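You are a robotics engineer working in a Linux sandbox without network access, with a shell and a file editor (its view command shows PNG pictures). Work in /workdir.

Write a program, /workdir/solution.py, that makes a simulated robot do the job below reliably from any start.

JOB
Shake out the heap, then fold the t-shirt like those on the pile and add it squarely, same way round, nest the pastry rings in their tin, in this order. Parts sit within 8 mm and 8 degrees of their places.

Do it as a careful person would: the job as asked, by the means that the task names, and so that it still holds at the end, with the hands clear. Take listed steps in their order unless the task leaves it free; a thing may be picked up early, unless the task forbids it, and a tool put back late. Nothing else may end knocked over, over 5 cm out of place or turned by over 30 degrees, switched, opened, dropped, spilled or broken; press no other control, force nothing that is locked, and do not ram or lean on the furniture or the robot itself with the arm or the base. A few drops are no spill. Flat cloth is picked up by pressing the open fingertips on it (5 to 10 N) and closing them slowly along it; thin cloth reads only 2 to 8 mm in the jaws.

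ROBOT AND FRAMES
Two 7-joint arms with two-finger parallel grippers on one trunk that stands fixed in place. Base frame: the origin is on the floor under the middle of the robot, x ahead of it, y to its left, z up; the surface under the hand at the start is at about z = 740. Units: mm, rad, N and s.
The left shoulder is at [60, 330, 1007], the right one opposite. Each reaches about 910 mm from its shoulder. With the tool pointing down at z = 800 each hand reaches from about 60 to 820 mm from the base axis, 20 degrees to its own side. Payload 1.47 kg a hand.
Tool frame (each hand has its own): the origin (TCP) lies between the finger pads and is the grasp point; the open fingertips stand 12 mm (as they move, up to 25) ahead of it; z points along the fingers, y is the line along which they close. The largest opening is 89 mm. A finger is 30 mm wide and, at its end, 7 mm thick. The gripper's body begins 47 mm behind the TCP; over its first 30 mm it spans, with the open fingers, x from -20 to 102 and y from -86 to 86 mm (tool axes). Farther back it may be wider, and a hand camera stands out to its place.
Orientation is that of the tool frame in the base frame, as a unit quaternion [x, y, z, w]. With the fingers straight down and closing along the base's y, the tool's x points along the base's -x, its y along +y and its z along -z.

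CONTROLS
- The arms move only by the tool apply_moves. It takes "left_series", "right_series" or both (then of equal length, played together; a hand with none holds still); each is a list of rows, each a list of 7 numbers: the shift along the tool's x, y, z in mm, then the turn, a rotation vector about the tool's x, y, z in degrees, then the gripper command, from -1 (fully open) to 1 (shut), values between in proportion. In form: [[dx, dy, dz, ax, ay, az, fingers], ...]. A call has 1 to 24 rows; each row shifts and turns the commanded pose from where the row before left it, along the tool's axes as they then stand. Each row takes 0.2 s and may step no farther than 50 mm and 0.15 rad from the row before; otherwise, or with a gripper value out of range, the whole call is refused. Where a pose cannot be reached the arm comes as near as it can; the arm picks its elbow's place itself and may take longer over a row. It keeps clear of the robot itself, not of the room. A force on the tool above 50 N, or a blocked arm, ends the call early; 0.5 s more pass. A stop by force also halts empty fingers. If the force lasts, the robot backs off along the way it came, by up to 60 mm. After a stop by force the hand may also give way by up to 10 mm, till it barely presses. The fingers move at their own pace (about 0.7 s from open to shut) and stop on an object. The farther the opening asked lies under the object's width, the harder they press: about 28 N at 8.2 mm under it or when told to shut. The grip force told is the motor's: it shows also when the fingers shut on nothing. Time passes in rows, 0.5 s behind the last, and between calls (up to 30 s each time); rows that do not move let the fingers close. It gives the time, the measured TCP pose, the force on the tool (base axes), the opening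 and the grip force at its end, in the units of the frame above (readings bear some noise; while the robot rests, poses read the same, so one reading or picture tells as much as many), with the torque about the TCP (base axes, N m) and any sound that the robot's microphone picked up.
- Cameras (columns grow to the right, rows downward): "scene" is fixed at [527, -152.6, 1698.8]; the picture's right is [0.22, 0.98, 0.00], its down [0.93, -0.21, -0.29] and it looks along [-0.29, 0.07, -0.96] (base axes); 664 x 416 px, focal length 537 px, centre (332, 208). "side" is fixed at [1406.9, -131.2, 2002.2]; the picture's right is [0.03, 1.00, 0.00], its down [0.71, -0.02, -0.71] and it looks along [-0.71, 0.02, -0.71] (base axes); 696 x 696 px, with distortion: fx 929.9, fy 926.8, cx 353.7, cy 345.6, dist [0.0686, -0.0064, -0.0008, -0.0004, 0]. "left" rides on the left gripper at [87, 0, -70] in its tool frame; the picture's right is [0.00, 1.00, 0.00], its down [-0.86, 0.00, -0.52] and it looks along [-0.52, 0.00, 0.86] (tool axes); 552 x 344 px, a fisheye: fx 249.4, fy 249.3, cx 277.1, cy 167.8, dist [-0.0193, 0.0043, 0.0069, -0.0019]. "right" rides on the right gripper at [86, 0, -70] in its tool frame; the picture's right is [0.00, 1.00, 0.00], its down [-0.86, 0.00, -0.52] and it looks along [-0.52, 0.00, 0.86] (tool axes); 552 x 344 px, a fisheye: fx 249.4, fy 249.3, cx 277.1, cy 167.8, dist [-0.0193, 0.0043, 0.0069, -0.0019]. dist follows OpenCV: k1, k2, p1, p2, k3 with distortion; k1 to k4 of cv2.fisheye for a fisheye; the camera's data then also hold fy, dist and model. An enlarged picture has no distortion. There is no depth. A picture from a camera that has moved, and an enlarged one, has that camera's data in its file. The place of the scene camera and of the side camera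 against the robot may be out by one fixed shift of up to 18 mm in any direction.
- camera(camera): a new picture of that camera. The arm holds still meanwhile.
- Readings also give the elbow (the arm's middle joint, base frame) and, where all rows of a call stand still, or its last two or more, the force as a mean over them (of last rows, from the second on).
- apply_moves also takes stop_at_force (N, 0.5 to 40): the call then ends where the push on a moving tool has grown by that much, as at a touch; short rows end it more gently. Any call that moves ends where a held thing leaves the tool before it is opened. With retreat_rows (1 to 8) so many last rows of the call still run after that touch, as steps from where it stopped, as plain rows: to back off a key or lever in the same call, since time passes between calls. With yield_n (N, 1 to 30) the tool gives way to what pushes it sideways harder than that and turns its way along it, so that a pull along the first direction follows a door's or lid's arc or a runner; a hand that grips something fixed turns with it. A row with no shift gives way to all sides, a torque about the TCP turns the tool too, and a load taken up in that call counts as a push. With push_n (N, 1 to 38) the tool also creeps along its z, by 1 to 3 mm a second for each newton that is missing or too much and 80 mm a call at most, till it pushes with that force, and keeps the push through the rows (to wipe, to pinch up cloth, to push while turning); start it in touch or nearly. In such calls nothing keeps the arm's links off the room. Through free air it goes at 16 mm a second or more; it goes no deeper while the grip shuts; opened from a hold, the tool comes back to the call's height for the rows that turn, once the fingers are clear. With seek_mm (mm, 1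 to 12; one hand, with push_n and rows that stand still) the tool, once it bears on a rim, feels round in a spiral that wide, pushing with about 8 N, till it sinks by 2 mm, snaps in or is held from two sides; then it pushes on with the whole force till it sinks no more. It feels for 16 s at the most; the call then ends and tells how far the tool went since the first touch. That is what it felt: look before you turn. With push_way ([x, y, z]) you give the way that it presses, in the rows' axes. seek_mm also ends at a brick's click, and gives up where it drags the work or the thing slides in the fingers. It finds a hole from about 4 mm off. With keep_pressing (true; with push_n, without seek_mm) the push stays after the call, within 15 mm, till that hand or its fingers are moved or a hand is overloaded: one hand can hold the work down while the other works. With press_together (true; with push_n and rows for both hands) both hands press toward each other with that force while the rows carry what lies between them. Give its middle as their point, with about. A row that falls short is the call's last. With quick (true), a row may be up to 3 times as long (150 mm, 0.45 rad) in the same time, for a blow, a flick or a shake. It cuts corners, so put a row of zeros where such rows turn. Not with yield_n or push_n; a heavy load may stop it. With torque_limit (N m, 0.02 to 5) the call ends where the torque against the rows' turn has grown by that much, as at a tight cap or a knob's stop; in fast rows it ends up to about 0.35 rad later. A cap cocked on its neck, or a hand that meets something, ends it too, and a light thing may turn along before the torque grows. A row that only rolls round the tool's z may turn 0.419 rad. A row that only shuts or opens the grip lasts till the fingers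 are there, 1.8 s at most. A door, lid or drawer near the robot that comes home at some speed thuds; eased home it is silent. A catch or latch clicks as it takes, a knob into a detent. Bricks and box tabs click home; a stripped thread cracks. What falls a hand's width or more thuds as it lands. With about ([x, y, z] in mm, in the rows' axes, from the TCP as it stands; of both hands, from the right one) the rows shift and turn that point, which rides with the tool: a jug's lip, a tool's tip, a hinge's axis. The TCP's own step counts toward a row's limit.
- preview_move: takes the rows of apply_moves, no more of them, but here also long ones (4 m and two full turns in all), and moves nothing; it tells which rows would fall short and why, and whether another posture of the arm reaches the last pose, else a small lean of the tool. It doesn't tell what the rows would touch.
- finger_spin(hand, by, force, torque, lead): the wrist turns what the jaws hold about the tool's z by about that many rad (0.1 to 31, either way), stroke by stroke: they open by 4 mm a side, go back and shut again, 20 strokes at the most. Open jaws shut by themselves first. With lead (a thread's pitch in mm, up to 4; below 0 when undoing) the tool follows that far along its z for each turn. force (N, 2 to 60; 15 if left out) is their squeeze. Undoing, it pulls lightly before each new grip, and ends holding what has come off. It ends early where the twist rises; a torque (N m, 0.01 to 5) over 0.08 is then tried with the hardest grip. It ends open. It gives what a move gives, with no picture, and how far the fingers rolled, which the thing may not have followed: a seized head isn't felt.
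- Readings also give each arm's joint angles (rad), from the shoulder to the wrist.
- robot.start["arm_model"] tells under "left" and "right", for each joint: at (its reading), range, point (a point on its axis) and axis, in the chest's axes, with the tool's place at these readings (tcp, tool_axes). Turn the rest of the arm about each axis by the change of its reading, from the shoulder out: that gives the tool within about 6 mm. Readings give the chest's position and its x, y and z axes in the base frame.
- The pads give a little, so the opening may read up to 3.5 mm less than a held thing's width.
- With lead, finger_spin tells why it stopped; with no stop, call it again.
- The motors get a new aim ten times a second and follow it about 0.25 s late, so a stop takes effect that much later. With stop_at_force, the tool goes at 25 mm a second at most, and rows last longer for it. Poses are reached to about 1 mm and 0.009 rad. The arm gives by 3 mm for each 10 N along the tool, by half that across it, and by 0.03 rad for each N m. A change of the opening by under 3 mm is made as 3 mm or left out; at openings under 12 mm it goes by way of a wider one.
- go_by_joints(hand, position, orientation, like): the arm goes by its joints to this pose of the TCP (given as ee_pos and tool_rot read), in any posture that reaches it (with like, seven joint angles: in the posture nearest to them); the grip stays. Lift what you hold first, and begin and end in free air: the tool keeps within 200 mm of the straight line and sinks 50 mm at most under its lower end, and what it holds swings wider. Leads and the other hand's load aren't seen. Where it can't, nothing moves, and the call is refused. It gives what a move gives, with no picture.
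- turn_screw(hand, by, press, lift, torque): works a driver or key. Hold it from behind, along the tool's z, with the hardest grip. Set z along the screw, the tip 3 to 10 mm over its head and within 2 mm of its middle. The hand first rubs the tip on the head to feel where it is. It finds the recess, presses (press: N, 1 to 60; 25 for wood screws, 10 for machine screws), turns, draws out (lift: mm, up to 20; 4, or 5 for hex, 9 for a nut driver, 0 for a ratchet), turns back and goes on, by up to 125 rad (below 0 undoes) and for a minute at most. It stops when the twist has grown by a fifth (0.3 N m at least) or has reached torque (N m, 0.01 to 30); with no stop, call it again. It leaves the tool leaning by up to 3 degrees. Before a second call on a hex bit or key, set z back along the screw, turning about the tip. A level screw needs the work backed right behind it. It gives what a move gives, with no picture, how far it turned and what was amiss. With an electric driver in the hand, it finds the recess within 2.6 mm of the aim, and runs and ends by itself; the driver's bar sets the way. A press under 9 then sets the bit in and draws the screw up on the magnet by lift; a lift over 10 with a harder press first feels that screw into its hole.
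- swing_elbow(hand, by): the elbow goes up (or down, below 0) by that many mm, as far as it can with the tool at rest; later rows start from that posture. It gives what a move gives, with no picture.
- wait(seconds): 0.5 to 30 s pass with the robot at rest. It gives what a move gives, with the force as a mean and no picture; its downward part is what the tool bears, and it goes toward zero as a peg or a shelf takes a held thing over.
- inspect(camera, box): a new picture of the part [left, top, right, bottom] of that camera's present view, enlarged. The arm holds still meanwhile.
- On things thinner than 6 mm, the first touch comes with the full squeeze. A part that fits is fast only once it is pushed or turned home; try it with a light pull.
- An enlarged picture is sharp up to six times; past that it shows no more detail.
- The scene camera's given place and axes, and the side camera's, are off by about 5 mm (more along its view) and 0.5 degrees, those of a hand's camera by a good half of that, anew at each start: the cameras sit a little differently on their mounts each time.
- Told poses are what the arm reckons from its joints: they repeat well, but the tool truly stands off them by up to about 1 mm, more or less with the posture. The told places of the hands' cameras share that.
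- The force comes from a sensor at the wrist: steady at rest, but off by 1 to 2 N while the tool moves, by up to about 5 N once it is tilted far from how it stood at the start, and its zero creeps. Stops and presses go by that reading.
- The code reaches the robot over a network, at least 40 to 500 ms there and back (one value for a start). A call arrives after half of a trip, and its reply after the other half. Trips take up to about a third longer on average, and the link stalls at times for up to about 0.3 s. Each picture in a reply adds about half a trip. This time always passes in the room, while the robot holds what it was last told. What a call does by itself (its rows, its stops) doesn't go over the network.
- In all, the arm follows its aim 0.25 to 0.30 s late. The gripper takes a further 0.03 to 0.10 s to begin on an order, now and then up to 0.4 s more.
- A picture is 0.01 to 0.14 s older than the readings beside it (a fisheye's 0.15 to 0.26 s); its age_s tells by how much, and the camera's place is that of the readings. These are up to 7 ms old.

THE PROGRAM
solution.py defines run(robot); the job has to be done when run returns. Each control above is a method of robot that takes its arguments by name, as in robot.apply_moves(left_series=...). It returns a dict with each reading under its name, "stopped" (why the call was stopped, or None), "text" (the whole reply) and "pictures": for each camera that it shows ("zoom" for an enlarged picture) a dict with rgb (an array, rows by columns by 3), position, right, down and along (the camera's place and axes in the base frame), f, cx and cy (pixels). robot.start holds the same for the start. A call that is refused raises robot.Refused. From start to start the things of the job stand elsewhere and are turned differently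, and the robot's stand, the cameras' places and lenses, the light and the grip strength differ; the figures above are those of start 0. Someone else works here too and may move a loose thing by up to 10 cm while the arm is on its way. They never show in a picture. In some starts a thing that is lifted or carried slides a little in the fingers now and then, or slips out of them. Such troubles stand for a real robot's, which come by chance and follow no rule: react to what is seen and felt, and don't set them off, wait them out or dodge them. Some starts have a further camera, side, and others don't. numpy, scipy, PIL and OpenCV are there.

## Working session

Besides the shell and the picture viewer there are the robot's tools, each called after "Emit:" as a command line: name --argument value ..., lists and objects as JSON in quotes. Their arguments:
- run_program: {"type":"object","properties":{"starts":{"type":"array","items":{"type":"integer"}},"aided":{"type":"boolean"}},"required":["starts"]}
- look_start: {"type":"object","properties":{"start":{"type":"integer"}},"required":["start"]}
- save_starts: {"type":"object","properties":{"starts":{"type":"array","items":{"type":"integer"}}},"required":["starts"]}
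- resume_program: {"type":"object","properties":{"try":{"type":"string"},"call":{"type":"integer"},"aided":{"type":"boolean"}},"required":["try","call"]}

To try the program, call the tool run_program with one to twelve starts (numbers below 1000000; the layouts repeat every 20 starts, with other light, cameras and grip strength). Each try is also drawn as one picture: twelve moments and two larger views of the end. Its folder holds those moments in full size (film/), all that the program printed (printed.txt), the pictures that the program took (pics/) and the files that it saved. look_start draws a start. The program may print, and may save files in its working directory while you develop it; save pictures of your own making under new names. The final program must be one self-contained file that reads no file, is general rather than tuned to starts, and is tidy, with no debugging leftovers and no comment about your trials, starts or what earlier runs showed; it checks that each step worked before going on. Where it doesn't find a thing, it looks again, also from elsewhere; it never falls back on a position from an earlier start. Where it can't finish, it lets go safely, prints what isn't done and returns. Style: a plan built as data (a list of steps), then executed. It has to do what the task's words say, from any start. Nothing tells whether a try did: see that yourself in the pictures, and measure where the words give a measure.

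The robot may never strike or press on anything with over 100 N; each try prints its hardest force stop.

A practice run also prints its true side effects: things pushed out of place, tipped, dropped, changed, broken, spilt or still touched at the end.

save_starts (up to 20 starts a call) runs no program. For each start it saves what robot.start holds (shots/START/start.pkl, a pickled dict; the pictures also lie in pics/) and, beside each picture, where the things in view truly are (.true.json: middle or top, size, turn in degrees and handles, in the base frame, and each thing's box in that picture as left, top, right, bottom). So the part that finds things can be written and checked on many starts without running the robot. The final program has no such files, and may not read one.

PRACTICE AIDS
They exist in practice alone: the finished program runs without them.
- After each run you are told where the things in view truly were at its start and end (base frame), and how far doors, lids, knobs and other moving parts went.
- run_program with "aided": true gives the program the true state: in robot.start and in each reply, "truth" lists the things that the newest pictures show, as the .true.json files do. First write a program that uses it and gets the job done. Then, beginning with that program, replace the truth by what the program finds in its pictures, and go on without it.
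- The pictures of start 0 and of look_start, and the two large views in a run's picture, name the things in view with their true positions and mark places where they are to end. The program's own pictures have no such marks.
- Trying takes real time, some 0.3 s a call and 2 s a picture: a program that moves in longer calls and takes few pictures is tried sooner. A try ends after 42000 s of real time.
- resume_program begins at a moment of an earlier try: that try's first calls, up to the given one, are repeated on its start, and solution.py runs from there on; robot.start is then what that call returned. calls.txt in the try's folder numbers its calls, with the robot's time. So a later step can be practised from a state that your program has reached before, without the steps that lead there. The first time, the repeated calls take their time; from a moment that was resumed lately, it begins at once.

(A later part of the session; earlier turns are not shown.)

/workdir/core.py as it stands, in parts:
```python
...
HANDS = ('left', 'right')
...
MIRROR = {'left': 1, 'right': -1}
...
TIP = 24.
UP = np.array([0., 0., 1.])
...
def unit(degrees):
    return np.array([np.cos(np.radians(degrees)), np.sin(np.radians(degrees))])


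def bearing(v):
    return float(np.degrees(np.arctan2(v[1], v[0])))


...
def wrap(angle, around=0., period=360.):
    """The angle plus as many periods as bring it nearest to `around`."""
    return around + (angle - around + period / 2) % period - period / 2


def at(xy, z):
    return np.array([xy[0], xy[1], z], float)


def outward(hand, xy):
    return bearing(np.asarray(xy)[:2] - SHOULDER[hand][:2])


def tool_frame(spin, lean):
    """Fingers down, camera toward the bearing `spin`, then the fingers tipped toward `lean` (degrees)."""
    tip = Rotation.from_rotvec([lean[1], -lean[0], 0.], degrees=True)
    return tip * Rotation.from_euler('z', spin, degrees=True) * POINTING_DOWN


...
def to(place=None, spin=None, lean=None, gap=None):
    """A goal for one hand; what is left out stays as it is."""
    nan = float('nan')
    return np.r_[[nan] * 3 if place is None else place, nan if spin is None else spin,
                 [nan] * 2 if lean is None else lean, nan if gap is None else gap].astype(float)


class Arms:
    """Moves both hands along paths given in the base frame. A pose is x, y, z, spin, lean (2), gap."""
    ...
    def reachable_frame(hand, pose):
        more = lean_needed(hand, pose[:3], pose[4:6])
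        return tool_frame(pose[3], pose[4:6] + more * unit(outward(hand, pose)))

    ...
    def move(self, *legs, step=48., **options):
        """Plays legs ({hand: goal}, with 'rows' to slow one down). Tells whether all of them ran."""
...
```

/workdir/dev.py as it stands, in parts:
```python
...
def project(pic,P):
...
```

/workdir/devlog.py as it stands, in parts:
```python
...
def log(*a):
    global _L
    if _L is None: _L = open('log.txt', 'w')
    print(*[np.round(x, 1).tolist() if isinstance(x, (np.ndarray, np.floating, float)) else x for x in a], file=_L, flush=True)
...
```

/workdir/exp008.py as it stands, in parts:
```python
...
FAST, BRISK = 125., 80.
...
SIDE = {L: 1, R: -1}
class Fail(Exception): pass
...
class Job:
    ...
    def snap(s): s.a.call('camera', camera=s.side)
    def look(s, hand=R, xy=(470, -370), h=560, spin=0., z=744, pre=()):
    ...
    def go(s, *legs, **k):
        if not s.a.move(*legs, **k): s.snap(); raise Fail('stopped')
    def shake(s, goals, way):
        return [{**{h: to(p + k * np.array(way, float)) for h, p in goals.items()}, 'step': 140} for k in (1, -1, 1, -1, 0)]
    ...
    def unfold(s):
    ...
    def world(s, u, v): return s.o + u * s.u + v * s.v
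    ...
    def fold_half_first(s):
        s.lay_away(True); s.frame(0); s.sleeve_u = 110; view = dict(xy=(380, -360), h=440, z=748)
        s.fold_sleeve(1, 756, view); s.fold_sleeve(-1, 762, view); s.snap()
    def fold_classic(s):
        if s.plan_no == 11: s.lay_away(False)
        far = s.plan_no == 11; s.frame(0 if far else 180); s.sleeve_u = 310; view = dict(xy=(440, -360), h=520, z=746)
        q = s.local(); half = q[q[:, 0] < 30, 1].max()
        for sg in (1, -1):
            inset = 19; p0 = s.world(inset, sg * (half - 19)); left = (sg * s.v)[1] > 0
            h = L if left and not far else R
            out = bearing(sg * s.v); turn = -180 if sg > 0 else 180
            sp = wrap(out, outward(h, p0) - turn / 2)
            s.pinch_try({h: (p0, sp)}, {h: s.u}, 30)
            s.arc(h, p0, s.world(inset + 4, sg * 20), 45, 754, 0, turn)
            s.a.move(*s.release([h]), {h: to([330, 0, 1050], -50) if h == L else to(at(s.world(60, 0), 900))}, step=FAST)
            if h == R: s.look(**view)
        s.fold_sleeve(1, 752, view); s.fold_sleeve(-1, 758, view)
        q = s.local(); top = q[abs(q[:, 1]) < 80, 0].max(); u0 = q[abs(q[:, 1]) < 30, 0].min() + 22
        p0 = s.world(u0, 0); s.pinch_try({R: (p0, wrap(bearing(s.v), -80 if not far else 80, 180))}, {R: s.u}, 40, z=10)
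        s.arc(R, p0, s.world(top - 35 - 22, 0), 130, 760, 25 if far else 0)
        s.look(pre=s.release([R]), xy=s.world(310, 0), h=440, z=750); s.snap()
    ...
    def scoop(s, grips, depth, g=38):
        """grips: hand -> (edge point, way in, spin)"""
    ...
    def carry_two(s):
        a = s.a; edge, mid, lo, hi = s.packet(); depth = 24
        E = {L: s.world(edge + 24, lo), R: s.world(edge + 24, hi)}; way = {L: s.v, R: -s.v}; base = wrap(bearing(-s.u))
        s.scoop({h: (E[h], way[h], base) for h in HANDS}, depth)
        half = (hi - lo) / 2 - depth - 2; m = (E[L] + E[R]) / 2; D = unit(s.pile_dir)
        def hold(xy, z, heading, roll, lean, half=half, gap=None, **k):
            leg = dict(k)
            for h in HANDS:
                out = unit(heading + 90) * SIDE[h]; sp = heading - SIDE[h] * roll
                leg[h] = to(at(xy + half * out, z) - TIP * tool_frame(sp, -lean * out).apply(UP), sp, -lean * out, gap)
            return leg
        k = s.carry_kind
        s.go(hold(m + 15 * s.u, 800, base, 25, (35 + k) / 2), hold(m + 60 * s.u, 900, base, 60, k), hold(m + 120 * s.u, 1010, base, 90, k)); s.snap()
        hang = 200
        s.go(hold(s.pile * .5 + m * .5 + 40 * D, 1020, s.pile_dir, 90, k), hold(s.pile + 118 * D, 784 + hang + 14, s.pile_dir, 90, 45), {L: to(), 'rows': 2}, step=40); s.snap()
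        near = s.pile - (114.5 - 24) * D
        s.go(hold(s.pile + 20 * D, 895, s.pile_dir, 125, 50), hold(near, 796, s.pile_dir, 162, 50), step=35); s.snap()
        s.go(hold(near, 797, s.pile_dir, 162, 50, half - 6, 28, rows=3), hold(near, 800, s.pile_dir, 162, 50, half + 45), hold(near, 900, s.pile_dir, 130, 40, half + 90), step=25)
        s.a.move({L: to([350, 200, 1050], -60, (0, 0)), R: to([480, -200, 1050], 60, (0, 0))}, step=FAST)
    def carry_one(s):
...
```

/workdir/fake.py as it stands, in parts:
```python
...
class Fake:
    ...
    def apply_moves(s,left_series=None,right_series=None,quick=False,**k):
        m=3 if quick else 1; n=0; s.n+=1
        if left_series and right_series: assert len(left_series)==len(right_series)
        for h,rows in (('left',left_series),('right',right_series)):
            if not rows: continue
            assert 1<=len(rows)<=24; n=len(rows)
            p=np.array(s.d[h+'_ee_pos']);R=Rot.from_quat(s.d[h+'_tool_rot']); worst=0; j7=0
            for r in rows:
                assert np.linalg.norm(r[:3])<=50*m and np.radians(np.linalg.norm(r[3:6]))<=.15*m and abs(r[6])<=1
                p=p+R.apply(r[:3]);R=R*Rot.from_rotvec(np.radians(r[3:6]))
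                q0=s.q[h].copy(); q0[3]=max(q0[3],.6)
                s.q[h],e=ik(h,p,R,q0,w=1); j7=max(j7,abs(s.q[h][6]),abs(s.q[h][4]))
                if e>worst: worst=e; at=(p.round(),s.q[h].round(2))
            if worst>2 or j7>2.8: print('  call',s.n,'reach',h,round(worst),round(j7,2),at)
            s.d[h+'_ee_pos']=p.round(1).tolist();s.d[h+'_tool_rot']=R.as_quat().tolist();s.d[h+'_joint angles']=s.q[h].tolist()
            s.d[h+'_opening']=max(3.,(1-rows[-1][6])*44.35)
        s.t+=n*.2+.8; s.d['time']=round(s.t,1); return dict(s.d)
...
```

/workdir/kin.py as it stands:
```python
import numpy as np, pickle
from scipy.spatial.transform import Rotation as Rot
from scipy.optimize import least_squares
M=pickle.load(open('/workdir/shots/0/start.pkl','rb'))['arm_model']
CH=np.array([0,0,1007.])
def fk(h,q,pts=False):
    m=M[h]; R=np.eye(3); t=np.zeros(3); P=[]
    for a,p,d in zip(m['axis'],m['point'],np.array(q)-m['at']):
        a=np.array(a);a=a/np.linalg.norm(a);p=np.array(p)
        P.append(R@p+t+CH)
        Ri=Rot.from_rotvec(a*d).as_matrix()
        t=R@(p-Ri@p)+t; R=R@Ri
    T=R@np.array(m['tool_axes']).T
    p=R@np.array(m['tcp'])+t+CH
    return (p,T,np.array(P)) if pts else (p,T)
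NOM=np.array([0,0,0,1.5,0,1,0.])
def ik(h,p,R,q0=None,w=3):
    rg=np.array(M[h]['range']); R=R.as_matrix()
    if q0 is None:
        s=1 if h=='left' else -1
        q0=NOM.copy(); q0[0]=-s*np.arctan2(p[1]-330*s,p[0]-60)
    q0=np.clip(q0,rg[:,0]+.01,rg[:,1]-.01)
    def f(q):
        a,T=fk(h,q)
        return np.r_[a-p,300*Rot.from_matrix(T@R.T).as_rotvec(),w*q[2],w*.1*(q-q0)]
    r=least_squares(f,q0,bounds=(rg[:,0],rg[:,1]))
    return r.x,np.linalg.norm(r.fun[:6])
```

```bash
cd /workdir; sed -i 's/sp = wrap(out, outward(h, p0) - turn \/ 2)/sp = wrap(out, outward(h, p0) - turn \/ 2, 180)/' exp008.py
cat > /tmp/t/test008.py <<'E'
import sys; sys.path.insert(0,'/workdir')
import numpy as np, cv2
from fake import Fake; import exp008 as X
from dev import project
H=np.array([(0,159),(0,-159),(252,-159),(247,-202),(323,-240),(390,-122),(430,-50),(430,50),(390,122),(323,240),(247,202),(252,159)],float)
def shirt(o,ang,H=H):
    u=X.unit(ang); v=np.array([-u[1],u[0]]); P=o+H@np.array([u,v]); return P
def rect(x0,x1,y0,y1): return np.array([[x0,y0],[x0,y1],[x1,y1],[x1,y0]],float)
for S in map(int,sys.argv[1:]):
    f=Fake(S,None); j=X.Job(f,S)
    C=np.array([[520,-150],[520,-470],[330,-260],[330,-260.]])
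    seq=[rect(440,540,-380,-280),np.array([[440,-470],[330,-260],[377,-230],[430,-300.]]),np.array([[260,-150],[450,-350],[560,-380],[500,-280.]]),rect(230,540,-480,-162),rect(230,540,-480,-162),shirt(np.array([245,-355.]),0)]
    if j.plan_no==2:
        Hh=H.copy(); Hh[:2,0]=208; seq+=[shirt(np.array([662,-355.]),180,Hh)]*2+[rect(232,454,-450,-260)]*2
    elif j.plan_no==8: seq+=[shirt(np.array([245,-355.]),0)]*2+[rect(245,660,-450,-260)]+[rect(440,660,-450,-260)]*2
    else: seq+=[shirt(np.array([645,-355.]),180)]*4+[rect(232,645,-450,-260)]+[rect(232,454,-450,-260)]*2
    it=iter(seq)
    def pic(s,r):
        e=next(it); p=dict(position=np.array([470,-370,1400.]),right=np.array([0,-1.,0]),down=np.array([-1.,0,0]),along=np.array([0,0,-1.]),f=500,cx=276,cy=276)
        im=np.full((552,552,3),180,np.uint8); cv2.fillPoly(im,[project(p,np.c_[e,np.full(len(e),744)]).astype(np.int32)],(160,85,110)); p['rgb']=im
        r['truth']=[dict(name='pink t-shirt',own_corners=np.c_[C,[742]*4].tolist(),neck=[0,0,742],lies_open=1,centre=[0,0,0])]
        return p
    f.pic=pic; j.held=lambda h:(2,0) if h=='left' else (3,0)
    print('start',S,'plan',j.plan_no,j.carry_kind)
    j.unfold(); t=f.t
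    j.fold_half_first() if j.plan_no == 2 else j.fold_classic()
    n=f.n
    j.carry_two() if j.carry_kind else j.carry_one()
    j.look(xy=j.pile, h=400, spin=X.outward('right', j.pile), z=790)
    print('t',round(t),round(f.t),'calls',n,f.n)
E
cd /tmp/t/x_start0; time python3 ../test008.py 7 8 9 10 11 12 13
```

```text
start 7 plan 2 65
  call 61 reach left 0 3.05 (array([601.,  78., 851.]), array([-0.24,  0.81,  0.54,  1.51,  0.51,  1.18, -3.05]))
  call 61 reach right 0 3.05 (array([551., -89., 871.]), array([ 0.06,  0.22,  0.27,  2.25,  1.54,  0.56, -3.05]))
  call 63 reach left 0 3.05 (array([586., 152., 857.]), array([-0.52,  0.76,  0.74,  1.65,  0.3 ,  1.16, -3.05]))
  call 64 reach right 0 3.05 (array([ 480., -200., 1050.]), array([ 0.44,  0.42, -0.21,  1.25, -3.05, -1.47,  2.33]))
  call 65 reach right 0 3.05 (array([ 561.,  -47., 1043.]), array([ 0.62,  0.63, -0.24,  0.93, -2.97, -1.21,  3.05]))
t 63 129 calls 51 66
start 8 plan 2 65
  call 61 reach left 0 3.05 (array([552.,  72., 851.]), array([-0.45,  0.56,  0.75,  2.01,  0.76,  0.76, -3.05]))
  call 61 reach right 0 3.05 (array([ 534., -100.,  851.]), array([-0.75,  0.52,  1.03,  2.23,  0.87,  0.53, -3.05]))
  call 63 reach left 0 3.05 (array([515., 146., 877.]), array([-0.41,  0.26,  0.53,  2.16,  0.83,  0.94, -3.05]))
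  call 63 reach right 0 3.05 (array([ 483., -165.,  877.]), array([-0.99,  0.11,  1.1 ,  2.4 ,  1.  ,  0.8 , -3.05]))
t 64 130 calls 51 66
start 9 plan 2 0
t 63 127 calls 51 64
start 10 plan 2 45
  call 61 reach left 0 3.05 (array([581., 145., 851.]), array([-0.6 ,  0.57,  0.75,  1.99,  0.72,  0.79, -3.05]))
  call 61 reach right 0 3.05 (array([581., -27., 851.]), array([-0.11,  0.55,  0.49,  1.91,  0.98,  0.72, -3.05]))
  call 63 reach left 0 3.05 (array([537., 216., 877.]), array([-0.6 ,  0.29,  0.58,  2.14,  0.78,  0.96, -3.05]))
  call 63 reach right 0 3.05 (array([537., -89., 857.]), array([-0.5 ,  0.43,  0.79,  2.14,  0.83,  0.67, -3.05]))
t 63 131 calls 51 66
start 11 plan 2 0
t 63 128 calls 51 64
start 12 plan 8 0
t 63 152 calls 57 71
start 13 plan 11 65
  call 63 reach right 17 3.05 (array([ 295., -354.,  830.]), array([-0.96, -1.79,  1.29,  3.16,  1.57,  1.6 , -2.51]))
  call 64 reach right 17 3.05 (array([ 266., -354.,  814.]), array([ 1.66, -1.61, -1.31,  3.16,  1.43, -1.66, -3.05]))
  call 78 reach left 0 3.05 (array([561., 105., 851.]), array([-0.68,  0.52,  0.99,  2.2 ,  0.99,  0.43, -3.05]))
  call 78 reach right 0 3.05 (array([603., -61., 851.]), array([-0.16,  0.7 ,  0.45,  1.65,  0.71,  1.02, -3.05]))
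  call 80 reach right 0 3.05 (array([ 575., -132.,  857.]), array([-0.49,  0.62,  0.69,  1.84,  0.51,  0.98, -3.05]))
t 63 170 calls 68 83
real	1m34.124s
user	1m33.173s
sys	0m0.427s
```

```bash
cd /workdir; python3 - <<'E'
s=open('exp008.py').read()
s=s.replace("s.pile_dir, 125, 50), hold(near, 796, s.pile_dir, 162, 50)","s.pile_dir, 112, 50), hold(near, 799, s.pile_dir, 132, 50)")
s=s.replace("hold(near, 797, s.pile_dir, 162, 50, half - 6, 28, rows=3), hold(near, 800, s.pile_dir, 162, 50, half + 45), hold(near, 900, s.pile_dir, 130, 40, half + 90)","hold(near, 803, s.pile_dir, 132, 50, half - 2, 24, rows=3), hold(near, 808, s.pile_dir, 132, 50, half + 45), hold(near, 900, s.pile_dir, 100, 35, half + 80)")
s=s.replace("130, 760, 25 if far else 0)","130, 760, 0)")
open('exp008.py','w').write(s)
s=open('fake.py').read()
s=s.replace("if worst>2 or j7>2.8","if worst>2 or j7>2.5 or s.q[h][3]>3.05")
open('fake.py','w').write(s)
E
cd /tmp/t/x_start0; (python3 ../test008.py 7 8 > /tmp/t/a.txt &  python3 ../test008.py 10 13 14 > /tmp/t/b.txt; wait); cat /tmp/t/a.txt /tmp/t/b.txt
```

```text
start 7 plan 2 65
  call 57 reach right 0 2.6 (array([ 426., -434.,  781.]), array([-0.56,  0.33,  0.  ,  2.27,  0.65,  1.05, -1.15]))
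  call 59 reach right 0 2.52 (array([ 681., -146., 1015.]), array([ 0.11,  0.32, -0.  ,  1.7 ,  0.9 ,  0.89, -1.55]))
  call 61 reach left 0 3.05 (array([560.,  96., 814.]), array([ 0.04,  0.67,  0.12,  1.7 ,  0.82,  1.21, -3.05]))
  call 61 reach right 0 3.05 (array([490., -62., 814.]), array([ 1.47,  0.48, -1.09,  2.42,  2.  ,  0.92, -3.05]))
  call 63 reach left 0 3.05 (array([560.,  95., 816.]), array([ 0.05,  0.67,  0.12,  1.7 ,  0.82,  1.22, -3.05]))
  call 63 reach right 0 3.05 (array([491., -60., 818.]), array([ 1.45,  0.45, -1.06,  2.41,  1.98,  0.89, -3.05]))
t 63 129 calls 51 66
start 8 plan 2 65
  call 57 reach right 0 2.6 (array([ 426., -434.,  781.]), array([-0.56,  0.33,  0.  ,  2.27,  0.65,  1.05, -1.15]))
  call 59 reach right 0 2.53 (array([ 697., -116., 1015.]), array([ 0.1 ,  0.55, -0.  ,  1.34,  0.84,  1.2 , -1.67]))
  call 61 reach left 0 3.05 (array([508.,  76., 814.]), array([-0.14,  0.44,  0.4 ,  2.14,  1.08,  0.82, -3.05]))
  call 61 reach right 0 3.05 (array([490., -95., 814.]), array([-0.63,  0.45,  0.92,  2.34,  1.17,  0.52, -3.05]))
  call 63 reach left 0 3.05 (array([508.,  76., 816.]), array([-0.12,  0.43,  0.38,  2.14,  1.09,  0.83, -3.05]))
  call 63 reach right 0 3.05 (array([490., -93., 818.]), array([-0.6 ,  0.42,  0.89,  2.34,  1.19,  0.54, -3.05]))
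t 64 130 calls 51 66
start 10 plan 2 45
  call 61 reach left 0 3.05 (array([536., 145., 814.]), array([-0.3 ,  0.45,  0.4 ,  2.13,  1.04,  0.84, -3.05]))
  call 61 reach right 0 3.03 (array([706., -27., 973.]), array([ 0.22,  0.74,  0.  ,  1.17,  0.88,  1.18, -1.83]))
  call 63 reach left 0 3.05 (array([537., 145., 816.]), array([-0.28,  0.44,  0.39,  2.13,  1.04,  0.85, -3.05]))
  call 63 reach right 0 3.05 (array([536., -91., 881.]), array([ 0.25,  0.25, -0.  ,  2.1 ,  0.99,  0.87, -2.42]))
t 63 130 calls 51 66
start 13 plan 11 65
  call 63 reach right 0 1.67 (array([ 291., -354.,  784.]), array([-0.1 , -0.43, -0.  ,  3.08,  0.  ,  0.5 , -1.67]))
  call 72 reach right 0 2.6 (array([ 426., -434.,  781.]), array([-0.56,  0.33,  0.  ,  2.27,  0.65,  1.05, -1.15]))
  call 74 reach right 0 2.54 (array([ 688., -113., 1021.]), array([ 0.03,  0.83,  0.  ,  0.92,  0.91,  1.64, -1.84]))
  call 76 reach left 0 3.05 (array([519.,  94., 814.]), array([-0.62,  0.51,  0.96,  2.3 ,  1.27,  0.38, -3.05]))
  call 76 reach right 0 3.04 (array([686., -40., 931.]), array([ 0.18,  0.87,  0.  ,  1.05,  0.87,  1.39, -2.19]))
  call 78 reach left 0 3.05 (array([519.,  92., 818.]), array([-0.58,  0.47,  0.91,  2.3 ,  1.3 ,  0.41, -3.05]))
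  call 78 reach right 0 3.05 (array([ 577., -139.,  900.]), array([ 0.12,  0.4 , -0.  ,  1.8 ,  0.73,  1.16, -2.36]))
t 63 169 calls 66 81
start 14 plan 2 65
  call 57 reach right 0 2.6 (array([ 426., -434.,  781.]), array([-0.56,  0.33,  0.  ,  2.27,  0.65,  1.05, -1.15]))
  call 59 reach right 0 2.53 (array([ 725., -134., 1015.]), array([ 0.07,  0.64, -0.  ,  1.21,  0.82,  1.23, -1.63]))
  call 61 reach left 0 3.05 (array([542.,  65., 814.]), array([ 0.21,  0.51,  0.02,  1.97,  1.14,  0.98, -3.05]))
  call 61 reach right 0 3.05 (array([ 518., -106.,  814.]), array([-0.45,  0.43,  0.7 ,  2.26,  1.21,  0.59, -3.05]))
  call 63 reach left 0 3.05 (array([549., 110., 823.]), array([ 0.06,  0.49,  0.08,  1.98,  1.05,  1.03, -3.05]))
  call 63 reach right 0 3.05 (array([ 519., -104.,  818.]), array([-0.39,  0.4 ,  0.64,  2.26,  1.23,  0.62, -3.05]))
t 63 129 calls 51 66
```

```bash
cd /workdir; cat > /tmp/k.py <<'E'
import sys; sys.path.insert(0,'/workdir')
from core import *; from kin import ik
def q(h,tip,sp,lean):
    Rm=tool_frame(sp,lean); p=np.array(tip,float)-TIP*Rm.apply(UP); Rm=Arms.reachable_frame(h,to(p,sp,lean,0))
    out=outward(h,p); q0=np.radians([-MIRROR[h]*out,25,0,110,0,70,0.])
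    best=None
    for j7 in (-2,0,2):
        q0[6]=j7; r,e=ik(h,p,Rm,q0,w=30)
        if best is None or e<best[1]-1e-3: best=(r,e)
    return best[0].round(2).tolist(),round(best[1])
for h,sg in (('left',1),('right',-1)):
    print(h,'pick',q(h,(430,-355+sg*68,745),0,np.array([0,-sg*35.])))
    for c,d in (((608,-20),-24),((583,43),8),((690,15),-17),((611,-72),12)):
        o=unit(d+90)*sg; tip=at(np.array(c)-90*unit(d)+68*o,799)
        for ln in (50,35):
            print('  place',c,d,ln,q(h,tip,d-sg*90,-ln*o))
E
python3 /tmp/k.py
```

```text
left pick ([0.99, 0.84, 0.01, 1.56, 1.0, 0.37, 0.11], 0)
  place (608, -20) -24 50 ([0.13, 0.67, 0.0, 1.69, 0.88, 1.26, -2.35], 0)
  place (608, -20) -24 35 ([0.24, 0.56, 0.0, 1.78, 0.7, 1.05, -2.19], 0)
  place (583, 43) 8 50 ([0.2, 0.25, -0.0, 2.37, 1.44, 0.82, -2.45], 0)
  place (583, 43) 8 35 ([0.33, 0.19, -0.0, 2.37, 1.14, 0.6, -2.08], 0)
  place (690, 15) -17 50 ([0.06, 0.81, 0.0, 1.46, 0.89, 1.28, -2.25], 0)
  place (690, 15) -17 35 ([0.16, 0.7, 0.0, 1.55, 0.69, 1.1, -2.1], 0)
  place (611, -72) 12 50 ([0.23, 0.7, 0.0, 1.97, -1.57, -0.77, 0.63], 0)
  place (611, -72) 12 35 ([0.59, 0.36, 0.0, 2.14, 1.2, 0.44, -1.84], 0)
right pick ([-0.53, 0.35, -0.0, 2.28, 0.65, 0.96, -1.03], 0)
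  place (608, -20) -24 50 ([0.12, 0.55, -0.0, 2.34, -1.25, -0.77, 0.32], 0)
  place (608, -20) -24 35 ([0.54, 0.23, 0.0, 2.33, 1.4, 0.34, -1.91], 0)
  place (583, 43) 8 50 ([0.27, 0.43, 0.0, 2.1, 1.21, 0.95, -2.37], 0)
  place (583, 43) 8 35 ([0.38, 0.36, 0.0, 2.11, 0.95, 0.75, -2.07], 0)
  place (690, 15) -17 50 ([0.36, 0.48, 0.0, 2.04, 1.57, 0.65, -2.27], 0)
  place (690, 15) -17 35 ([0.43, 0.46, 0.0, 2.0, 1.09, 0.5, -1.78], 0)
  place (611, -72) 12 50 ([-0.01, 0.51, 0.0, 1.96, 0.95, 1.16, -2.42], 0)
  place (611, -72) 12 35 ([0.1, 0.4, 0.0, 2.03, 0.78, 0.95, -2.22], 0)
```

```bash
cd /workdir; python3 - <<'E'
s=open('exp008.py').read()
s=s.replace("way = {L: s.v, R: -s.v}; base = wrap(bearing(-s.u))","base = wrap(bearing(-s.u))")
s=s.replace("s.scoop({h: (E[h], way[h], base) for h in HANDS}, depth)","s.scoop({h: (E[h], unit(base - SIDE[h] * 102), base + SIDE[h] * 168) for h in HANDS}, depth)")
s=s.replace("E = {L: s.world(edge + 24, lo), R: s.world(edge + 24, hi)}","E = {L: s.world(edge + 19, lo), R: s.world(edge + 19, hi)}")
s=s.replace("m = (E[L] + E[R]) / 2; D","m = (E[L] + E[R]) / 2 + 5 * s.u; D")
s=s.replace("sp = heading - SIDE[h] * roll","sp = heading + SIDE[h] * (180 - roll)")
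s=s.replace("hold(m + 15 * s.u, 800, base, 25, (35 + k) / 2), hold(m + 60 * s.u, 900, base, 60, k)","hold(m + 15 * s.u, 810, base, 38, (35 + k) / 2), hold(m + 60 * s.u, 900, base, 65, k)")
s=s.replace("s.pile_dir, 112, 50), hold(near, 799, s.pile_dir, 132, 50)","s.pile_dir, 125, 50), hold(near, 794, s.pile_dir, 175, 50)")
s=s.replace("hold(near, 803, s.pile_dir, 132, 50, half - 2, 24, rows=3), hold(near, 808, s.pile_dir, 132, 50, half + 45), hold(near, 900, s.pile_dir, 100, 35, half + 80)","hold(near, 799, s.pile_dir, 175, 50, half - 4, 26, rows=3), hold(near, 801, s.pile_dir, 175, 50, half + 45), hold(near, 900, s.pile_dir, 175, 35, half + 80)")
s=s.replace("s.a.move({L: to([350, 200, 1050], -60, (0, 0)), R: to([480, -200, 1050], 60, (0, 0))}, step=FAST)","s.a.move({L: to([350, 200, 1050], -30, (0, 0)), R: to([480, -200, 1050], 20, (0, 0))}, step=FAST)")
open('exp008.py','w').write(s)
E
cd /tmp/t/x_start0; (python3 ../test008.py 7 8 > /tmp/t/a.txt &  python3 ../test008.py 10 13 > /tmp/t/b.txt; wait); cat /tmp/t/a.txt /tmp/t/b.txt
```

```text
start 7 plan 2 65
  call 52 reach left 0 3.05 (array([ 438., -248.,  836.]), array([ 1.24,  0.75, -0.46,  1.56,  1.18,  0.81,  3.05]))
  call 53 reach left 0 3.05 (array([ 430., -285.,  776.]), array([ 1.22,  0.93, -0.39,  1.41,  1.24,  0.75,  3.05]))
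  call 56 reach left 0 3.05 (array([ 430., -283.,  774.]), array([ 1.19,  0.92, -0.35,  1.42,  1.21,  0.72,  3.05]))
  call 57 reach left 0 2.92 (array([ 418., -269.,  814.]), array([0.98, 0.71, 0.  , 1.67, 1.47, 0.44, 2.26]))
t 63 130 calls 51 66
start 8 plan 2 65
  call 52 reach left 0 3.05 (array([ 438., -248.,  836.]), array([ 1.24,  0.75, -0.46,  1.56,  1.18,  0.81,  3.05]))
  call 53 reach left 0 3.05 (array([ 430., -285.,  776.]), array([ 1.22,  0.93, -0.39,  1.41,  1.24,  0.75,  3.05]))
  call 56 reach left 0 3.05 (array([ 430., -283.,  774.]), array([ 1.19,  0.92, -0.35,  1.42,  1.21,  0.72,  3.05]))
  call 57 reach left 0 2.92 (array([ 418., -269.,  814.]), array([0.98, 0.71, 0.  , 1.67, 1.47, 0.44, 2.26]))
t 64 132 calls 51 66
start 10 plan 2 45
  call 52 reach left 0 3.05 (array([ 438., -248.,  836.]), array([ 1.24,  0.75, -0.46,  1.56,  1.18,  0.81,  3.05]))
  call 53 reach left 0 3.05 (array([ 430., -285.,  776.]), array([ 1.22,  0.93, -0.39,  1.41,  1.24,  0.75,  3.05]))
  call 56 reach left 0 3.05 (array([ 430., -283.,  774.]), array([ 1.19,  0.92, -0.35,  1.42,  1.21,  0.72,  3.05]))
  call 57 reach left 0 2.97 (array([ 415., -271.,  828.]), array([1.01, 0.68, 0.  , 1.68, 1.13, 0.39, 2.5 ]))
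t 63 132 calls 51 66
start 13 plan 11 65
  call 63 reach right 0 1.67 (array([ 291., -354.,  784.]), array([-0.1 , -0.43, -0.  ,  3.08,  0.  ,  0.5 , -1.67]))
  call 67 reach left 0 3.05 (array([ 438., -250.,  836.]), array([ 1.26,  0.76, -0.48,  1.55,  1.2 ,  0.82,  3.05]))
  call 68 reach left 0 3.05 (array([ 430., -287.,  776.]), array([ 1.24,  0.94, -0.42,  1.4 ,  1.26,  0.77,  3.05]))
  call 71 reach left 0 3.05 (array([ 430., -285.,  774.]), array([ 1.21,  0.93, -0.38,  1.41,  1.23,  0.74,  3.05]))
  call 72 reach left 0 2.93 (array([ 418., -271.,  814.]), array([0.98, 0.71, 0.  , 1.66, 1.46, 0.44, 2.27]))
t 63 171 calls 66 81
```

```bash
cd /workdir; python3 - <<'E'
s=open('exp008.py').read()
s=s.replace("s.scoop({h: (E[h], unit(base - SIDE[h] * 102), base + SIDE[h] * 168) for h in HANDS}, depth)","s.scoop({h: (E[h], unit(base - SIDE[h] * 90), base - 180 * (h == R)) for h in HANDS}, depth)")
s=s.replace("E = {L: s.world(edge + 19, lo), R: s.world(edge + 19, hi)}","E = {L: s.world(edge + 24, lo), R: s.world(edge + 24, hi)}")
s=s.replace("m = (E[L] + E[R]) / 2 + 5 * s.u; D","m = (E[L] + E[R]) / 2; D")
s=s.replace("sp = heading + SIDE[h] * (180 - roll)","sp = heading - 180 + roll if h == R else heading - min(roll, 90 + (roll - 90) * .42)")
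s=s.replace("hold(m + 15 * s.u, 810, base, 38,","hold(m + 15 * s.u, 810, base, 30,")
s=s.replace("175, 50","175, 44").replace("hold(near, 794,","hold(near, 796,")
s=s.replace("hold(near, 900, s.pile_dir, 175, 35, half + 80)","hold(near, 900, s.pile_dir, 150, 30, half + 80)")
s=s.replace("L: to([350, 200, 1050], -30, (0, 0))","L: to([350, 200, 1050], -60, (0, 0))")
open('exp008.py','w').write(s)
E
cd /tmp/t/x_start0; (python3 ../test008.py 7 8 > /tmp/t/a.txt &  python3 ../test008.py 10 13 > /tmp/t/b.txt; wait); cat /tmp/t/a.txt /tmp/t/b.txt; cd /workdir; cp exp008.py solution.py
```

```text
start 7 plan 2 65
  call 61 reach left 0 2.92 (array([647.,  57., 897.]), array([ 0.16,  0.86, -0.  ,  1.14,  0.83,  1.47, -2.37]))
  call 63 reach left 0 2.94 (array([578., 135., 818.]), array([ 0.09,  0.65, -0.  ,  1.66,  0.77,  1.24, -2.94]))
t 63 131 calls 51 66
start 8 plan 2 65
  call 61 reach left 0 2.91 (array([696.,  56., 994.]), array([ 0.17,  0.74,  0.  ,  1.1 ,  0.83,  1.34, -1.77]))
  call 63 reach left 0 2.93 (array([514., 131., 859.]), array([ 0.17,  0.24, -0.  ,  2.16,  0.9 ,  0.92, -2.68]))
t 64 132 calls 51 66
start 10 plan 2 45
  call 61 reach left 0 2.92 (array([725., 144., 994.]), array([ 0.03,  0.76,  0.  ,  1.06,  0.82,  1.38, -1.79]))
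  call 63 reach left 0 2.94 (array([536., 201., 859.]), array([ 0.02,  0.25, -0.  ,  2.14,  0.87,  0.95, -2.7 ]))
t 63 132 calls 51 66
start 13 plan 11 65
  call 63 reach right 0 1.67 (array([ 291., -354.,  784.]), array([-0.1 , -0.43, -0.  ,  3.08,  0.  ,  0.5 , -1.67]))
  call 76 reach left 0 2.89 (array([702., 139., 994.]), array([ 0.08,  0.49,  0.  ,  1.5 ,  0.9 ,  1.05, -1.73]))
  call 78 reach left 0 2.91 (array([505., 148., 859.]), array([ 0.21,  0.1 , -0.  ,  2.37,  1.11,  0.67, -2.57]))
t 63 171 calls 66 81
```

```bash
cd /workdir; python3 - <<'E'
s=open('exp008.py').read()
s=s.replace("""        if not s.a.move(*legs, **k): s.snap(); raise Fail('stopped')
""","""        if s.a.move(*legs, **k): return
        log('OFF', s.a.read['stopped']); s.snap()
        if s.a.read['stopped']: raise Fail('stopped')
        s.a.move(*legs[-1:], **k)
""")
open('exp008.py','w').write(s)
E
cp exp008.py solution.py; cd /tmp/t/x_start0; python3 ../test008.py 9
```

```text
start 9 plan 2 0
t 63 127 calls 51 64
```

Emit:
run_program --starts '[7,8,9,10,11,12,13]' --aided true

```text
start 7: the program ran to its end; ended at 179 s after 72 calls; force stops 0; side effects: none; picture: runs/008_start7/film.png
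truly, at the start (base frame, mm): pink t-shirt middle [494.0, -325.0, 775.0], its own corners (two of the hem, then the upper outer ends) [[428.0, -321.0, 741.0], [486.0, -320.0, 741.0], [529.0, -419.0, 741.0], [439.0, -247.0, 746.0]], the middle of its top edge [580.0, -325.0, 750.0], 19% lying open; ring tin middle [380.0, -33.0, 751.0], turned -98.0 degrees; largest pastry ring middle [390.0, 78.0, 756.0], turned -76.0 degrees; large pastry ring middle [297.0, -23.0, 756.0], turned -88.0 degrees; medium pastry ring middle [302.0, 57.0, 756.0], turned -101.0 degrees; small pastry ring middle [358.0, 169.0, 756.0], turned -87.0 degrees; smallest pastry ring middle [251.0, 137.0, 756.0], turned -101.0 degrees; folded pink t-shirt middle [608.0, -20.0, 771.0], turned -114.0 degrees; folded pink t-shirt middle [606.0, -10.0, 750.0], turned -116.0 degrees; espresso cup middle [353.0, -638.0, 764.0], turned 90.0 degrees; white truffle middle [283.0, -615.0, 753.0], turned -90.0 degrees
truly, at the end (base frame, mm): pink t-shirt middle [598.0, 6.0, 785.0], its own corners (two of the hem, then the upper outer ends) [[703.0, 55.0, 741.0], [623.0, -128.0, 743.0], [552.0, -126.0, 741.0], [633.0, 44.0, 783.0]], the middle of its top edge [712.0, -19.0, 783.0], 36% lying open; ring tin middle [380.0, -33.0, 751.0], turned -98.0 degrees; largest pastry ring middle [390.0, 78.0, 756.0], turned -76.0 degrees; large pastry ring middle [297.0, -23.0, 756.0], turned -88.0 degrees; medium pastry ring middle [302.0, 57.0, 756.0], turned -101.0 degrees; small pastry ring middle [358.0, 169.0, 756.0], turned -87.0 degrees; smallest pastry ring middle [251.0, 137.0, 756.0], turned -101.0 degrees; folded pink t-shirt middle [605.0, -9.0, 771.0], turned -115.0 degrees; folded pink t-shirt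 middle [603.0, 0.0, 750.0], turned -118.0 degrees
done

start 8: the program ran to its end; ended at 207 s after 79 calls; force stops 0; side effects: none; picture: runs/008_start8/film.png
truly, at the start (base frame, mm): pink t-shirt middle [494.0, -325.0, 775.0], its own corners (two of the hem, then the upper outer ends) [[428.0, -321.0, 741.0], [486.0, -320.0, 741.0], [528.0, -420.0, 741.0], [439.0, -247.0, 746.0]], the middle of its top edge [580.0, -326.0, 750.0], 19% lying open; ring tin middle [377.0, -17.0, 751.0], turned -83.0 degrees; largest pastry ring middle [374.0, 82.0, 756.0], turned -91.0 degrees; large pastry ring middle [289.0, -41.0, 756.0], turned -75.0 degrees; medium pastry ring middle [280.0, 30.0, 756.0], turned -88.0 degrees; small pastry ring middle [433.0, 150.0, 756.0], turned -99.0 degrees; smallest pastry ring middle [345.0, 170.0, 756.0], turned -83.0 degrees; folded pink t-shirt middle [589.0, -19.0, 771.0], turned -96.0 degrees; folded pink t-shirt middle [587.0, -21.0, 750.0], turned -99.0 degrees
truly, at the end (base frame, mm): pink t-shirt middle [577.0, -10.0, 784.0], its own corners (two of the hem, then the upper outer ends) [[662.0, 95.0, 742.0], [675.0, -121.0, 770.0], [589.0, -137.0, 741.0], [592.0, 53.0, 783.0]], the middle of its top edge [678.0, -1.0, 788.0], 37% lying open; ring tin middle [377.0, -17.0, 751.0], turned -83.0 degrees; largest pastry ring middle [374.0, 82.0, 756.0], turned -91.0 degrees; large pastry ring middle [289.0, -41.0, 756.0], turned -75.0 degrees; medium pastry ring middle [280.0, 30.0, 756.0], turned -88.0 degrees; small pastry ring middle [433.0, 150.0, 756.0], turned -99.0 degrees; smallest pastry ring middle [345.0, 170.0, 756.0], turned -83.0 degrees; folded pink t-shirt middle [584.0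, -18.0, 771.0], turned -93.0 degrees; folded pink t-shirt middle [583.0, -18.0, 750.0], turned -96.0 degrees
done

start 9: the program ran to its end; ended at 66 s after 24 calls; force stops 0; side effects: none; picture: runs/008_start9/film.png
truly, at the start (base frame, mm): pink t-shirt middle [494.0, -325.0, 775.0], its own corners (two of the hem, then the upper outer ends) [[428.0, -321.0, 741.0], [486.0, -320.0, 741.0], [528.0, -420.0, 741.0], [439.0, -247.0, 746.0]], the middle of its top edge [580.0, -326.0, 750.0], 19% lying open; ring tin middle [406.0, -55.0, 751.0], turned -115.0 degrees; largest pastry ring middle [486.0, 119.0, 756.0], turned -67.0 degrees; large pastry ring middle [310.0, -75.0, 756.0], turned -91.0 degrees; medium pastry ring middle [307.0, 16.0, 756.0], turned -82.0 degrees; small pastry ring middle [382.0, 51.0, 756.0], turned -100.0 degrees; smallest pastry ring middle [303.0, 138.0, 756.0], turned -63.0 degrees; espresso cup middle [353.0, -638.0, 764.0], turned 90.0 degrees; white truffle middle [283.0, -615.0, 753.0], turned -90.0 degrees; folded pink t-shirt middle [675.0, -4.0, 771.0], turned -92.0 degrees; checked napkin middle [838.0, -331.0, 766.0], its own corners [[832.0, -343.0, 741.0], [761.0, -419.0, 746.0], [949.0, -332.0, 744.0], [888.0, -226.0, 740.0]], 19% lying open
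truly, at the end (base frame, mm): pink t-shirt middle [387.0, -519.0, 758.0], its own corners (two of the hem, then the upper outer ends) [[507.0, -599.0, 765.0], [301.0, -484.0, 761.0], [418.0, -456.0, 777.0], [366.0, -558.0, 741.0]], the middle of its top edge [514.0, -476.0, 777.0], 24% lying open; ring tin middle [406.0, -55.0, 751.0], turned -115.0 degrees; largest pastry ring middle [486.0, 119.0, 756.0], turned -67.0 degrees; large pastry ring middle [310.0, -75.0, 756.0], turned -91.0 degrees; medium pastry ring middle [307.0, 16.0, 756.0], turned -82.0 degrees; small pastry ring middle [382.0, 51.0, 756.0], turned -100.0 degrees; smallest pastry ring middle [303.0, 138.0, 756.0], turned -63.0 degrees; folded pink t-shirt middle [675.0, -4.0, 771.0], turned -92.0 degrees; folded pink t-shirt middle [674.0, -3.0, 750.0], turned -94.0 degrees
error Fail('left holds a hem')

start 10: the program ran to its end; ended at 193 s after 77 calls; force stops 0; side effects: none; picture: runs/008_start10/film.png
truly, at the start (base frame, mm): pink t-shirt middle [494.0, -325.0, 775.0], its own corners (two of the hem, then the upper outer ends) [[428.0, -321.0, 741.0], [486.0, -320.0, 741.0], [528.0, -420.0, 741.0], [439.0, -247.0, 746.0]], the middle of its top edge [580.0, -326.0, 750.0], 19% lying open; ring tin middle [393.0, -26.0, 751.0], turned -69.0 degrees; largest pastry ring middle [399.0, 65.0, 756.0], turned -93.0 degrees; large pastry ring middle [286.0, -22.0, 756.0], turned -81.0 degrees; medium pastry ring middle [294.0, 86.0, 756.0], turned -95.0 degrees; small pastry ring middle [390.0, 162.0, 756.0], turned -97.0 degrees; smallest pastry ring middle [301.0, 144.0, 756.0], turned -118.0 degrees; folded pink t-shirt middle [627.0, 59.0, 771.0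], turned -90.0 degrees; folded pink t-shirt middle [625.0, 62.0, 750.0], turned -92.0 degrees
truly, at the end (base frame, mm): pink t-shirt middle [624.0, 70.0, 782.0], its own corners (two of the hem, then the upper outer ends) [[686.0, 160.0, 747.0], [679.0, -45.0, 763.0], [666.0, -21.0, 782.0], [633.0, 179.0, 744.0]], the middle of its top edge [750.0, 47.0, 769.0], 40% lying open; ring tin middle [393.0, -26.0, 751.0], turned -69.0 degrees; largest pastry ring middle [399.0, 65.0, 756.0], turned -93.0 degrees; large pastry ring middle [286.0, -22.0, 756.0], turned -81.0 degrees; medium pastry ring middle [294.0, 86.0, 756.0], turned -95.0 degrees; small pastry ring middle [390.0, 162.0, 756.0], turned -97.0 degrees; smallest pastry ring middle [301.0, 144.0, 756.0], turned -118.0 degrees; folded pink t-shirt middle [626.0, 59.0, 771.0], turned -89.0 degrees; folded pink t-shirt middle [625.0, 62.0, 750.0], turned -91.0 degrees
done

start 11: the program ran to its end; ended at 102 s after 45 calls; force stops 4, the hardest at 50 N; side effects: class tee is still touched; picture: runs/008_start11/film.png
truly, at the start (base frame, mm): pink t-shirt middle [494.0, -325.0, 775.0], its own corners (two of the hem, then the upper outer ends) [[428.0, -321.0, 741.0], [486.0, -320.0, 741.0], [528.0, -420.0, 741.0], [439.0, -247.0, 746.0]], the middle of its top edge [580.0, -326.0, 750.0], 19% lying open; ring tin middle [427.0, -69.0, 751.0], turned -86.0 degrees; largest pastry ring middle [394.0, 66.0, 756.0], turned -117.0 degrees; large pastry ring middle [343.0, -31.0, 756.0], turned -80.0 degrees; medium pastry ring middle [307.0, 86.0, 756.0], turned -80.0 degrees; small pastry ring middle [468.0, 90.0, 756.0], turned -95.0 degrees; smallest pastry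 ring middle [304.0, 140.0, 756.0], turned -83.0 degrees; folded pink t-shirt middle [644.0, -44.0, 771.0], turned -89.0 degrees; folded pink t-shirt middle [643.0, -41.0, 750.0], turned -91.0 degrees
truly, at the end (base frame, mm): pink t-shirt middle [440.0, -144.0, 754.0], its own corners (two of the hem, then the upper outer ends) [[488.0, -60.0, 742.0], [508.0, -108.0, 741.0], [562.0, -99.0, 748.0], [264.0, -142.0, 751.0]], the middle of its top edge [442.0, -126.0, 765.0], 36% lying open; ring tin middle [427.0, -69.0, 751.0], turned -86.0 degrees; largest pastry ring middle [394.0, 66.0, 756.0], turned -117.0 degrees; large pastry ring middle [343.0, -31.0, 756.0], turned -80.0 degrees; medium pastry ring middle [307.0, 86.0, 756.0], turned -80.0 degrees; small pastry ring middle [468.0, 90.0, 756.0], turned -95.0 degrees; smallest pastry ring middle [304.0, 140.0, 756.0], turned -83.0 degrees; folded pink t-shirt middle [679.0, -45.0, 771.0], turned -112.0 degrees; folded pink t-shirt middle [653.0, -19.0, 750.0], turned -99.0 degrees; checked napkin middle [838.0, -331.0, 766.0], its own corners [[832.0, -343.0, 741.0], [761.0, -419.0, 746.0], [949.0, -332.0, 744.0], [888.0, -226.0, 740.0]], 19% lying open; espresso cup middle [353.0, -638.0, 764.0], turned 90.0 degrees; white truffle middle [283.0, -615.0, 753.0], turned -90.0 degrees
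error Fail('pinch')

start 12: the program ran to its end; ended at 218 s after 88 calls; force stops 0; side effects: none; picture: runs/008_start12/film.png
truly, at the start (base frame, mm): pink t-shirt middle [486.0, -335.0, 775.0], its own corners (two of the hem, then the upper outer ends) [[552.0, -339.0, 741.0], [494.0, -340.0, 741.0], [451.0, -241.0, 741.0], [541.0, -414.0, 746.0]], the middle of its top edge [400.0, -335.0, 750.0], 19% lying open; ring tin middle [427.0, -44.0, 751.0], turned -120.0 degrees; largest pastry ring middle [483.0, 97.0, 756.0], turned -105.0 degrees; large pastry ring middle [302.0, -33.0, 756.0], turned -91.0 degrees; medium pastry ring middle [360.0, 61.0, 756.0], turned -91.0 degrees; small pastry ring middle [405.0, 166.0, 756.0], turned -90.0 degrees; smallest pastry ring middle [249.0, 1.0, 756.0], turned -86.0 degrees; folded pink t-shirt middle [690.0, 15.0, 771.0], turned -107.0 degrees; folded pink t-shirt middle [688.0, 19.0, 750.0], turned -109.0 degrees
truly, at the end (base frame, mm): pink t-shirt middle [586.0, -117.0, 772.0], its own corners (two of the hem, then the upper outer ends) [[598.0, -87.0, 801.0], [585.0, -105.0, 742.0], [518.0, -167.0, 741.0], [599.0, -92.0, 749.0]], the middle of its top edge [583.0, -158.0, 741.0], 20% lying open; ring tin middle [427.0, -44.0, 751.0], turned -120.0 degrees; largest pastry ring middle [483.0, 97.0, 756.0], turned -105.0 degrees; large pastry ring middle [302.0, -33.0, 756.0], turned -91.0 degrees; medium pastry ring middle [360.0, 61.0, 756.0], turned -91.0 degrees; small pastry ring middle [405.0, 166.0, 756.0], turned -90.0 degrees; smallest pastry ring middle [249.0, 1.0, 756.0], turned -86.0 degrees; folded pink t-shirt middle [690.0, 15.0, 771.0], turned -107.0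 degrees; folded pink t-shirt middle [688.0, 19.0, 750.0], turned -109.0 degrees; checked napkin middle [838.0, -331.0, 765.0], its own corners [[832.0, -343.0, 741.0], [762.0, -429.0, 743.0], [949.0, -332.0, 744.0], [888.0, -226.0, 740.0]], 19% lying open
done

start 13: the program ran to its end; ended at 172 s after 69 calls; force stops 0; side effects: none; picture: runs/008_start13/film.png
truly, at the start (base frame, mm): pink t-shirt middle [486.0, -335.0, 775.0], its own corners (two of the hem, then the upper outer ends) [[552.0, -339.0, 741.0], [494.0, -340.0, 741.0], [451.0, -241.0, 741.0], [541.0, -414.0, 746.0]], the middle of its top edge [400.0, -335.0, 750.0], 19% lying open; ring tin middle [385.0, -50.0, 751.0], turned -83.0 degrees; largest pastry ring middle [372.0, 52.0, 756.0], turned -70.0 degrees; large pastry ring middle [288.0, -25.0, 756.0], turned -95.0 degrees; medium pastry ring middle [269.0, 77.0, 756.0], turned -74.0 degrees; small pastry ring middle [446.0, 115.0, 756.0], turned -81.0 degrees; smallest pastry ring middle [405.0, 161.0, 756.0], turned -64.0 degrees; folded pink t-shirt middle [627.0, 33.0, 771.0], turned -76.0 degrees; folded pink t-shirt middle [626.0, 43.0, 750.0], turned -79.0 degrees
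truly, at the end (base frame, mm): pink t-shirt middle [419.0, -304.0, 747.0], its own corners (two of the hem, then the upper outer ends) [[432.0, -67.0, 746.0], [526.0, -211.0, 746.0], [462.0, -539.0, 743.0], [347.0, -180.0, 741.0]], the middle of its top edge [260.0, -389.0, 742.0], 61% lying open; ring tin middle [382.0, -47.0, 751.0], turned -81.0 degrees; largest pastry ring middle [372.0, 52.0, 756.0], turned -70.0 degrees; large pastry ring middle [288.0, -25.0, 756.0], turned -95.0 degrees; medium pastry ring middle [269.0, 77.0, 756.0], turned -74.0 degrees; small pastry ring middle [446.0, 115.0, 756.0], turned -81.0 degrees; smallest pastry ring middle [405.0, 161.0, 756.0], turned -64.0 degrees; folded pink t-shirt middle [626.0, 43.0, 750.0], turned -79.0 degrees; folded pink t-shirt middle [627.0, 33.0, 771.0], turned -76.0 degrees
error Fail('pinch')
```

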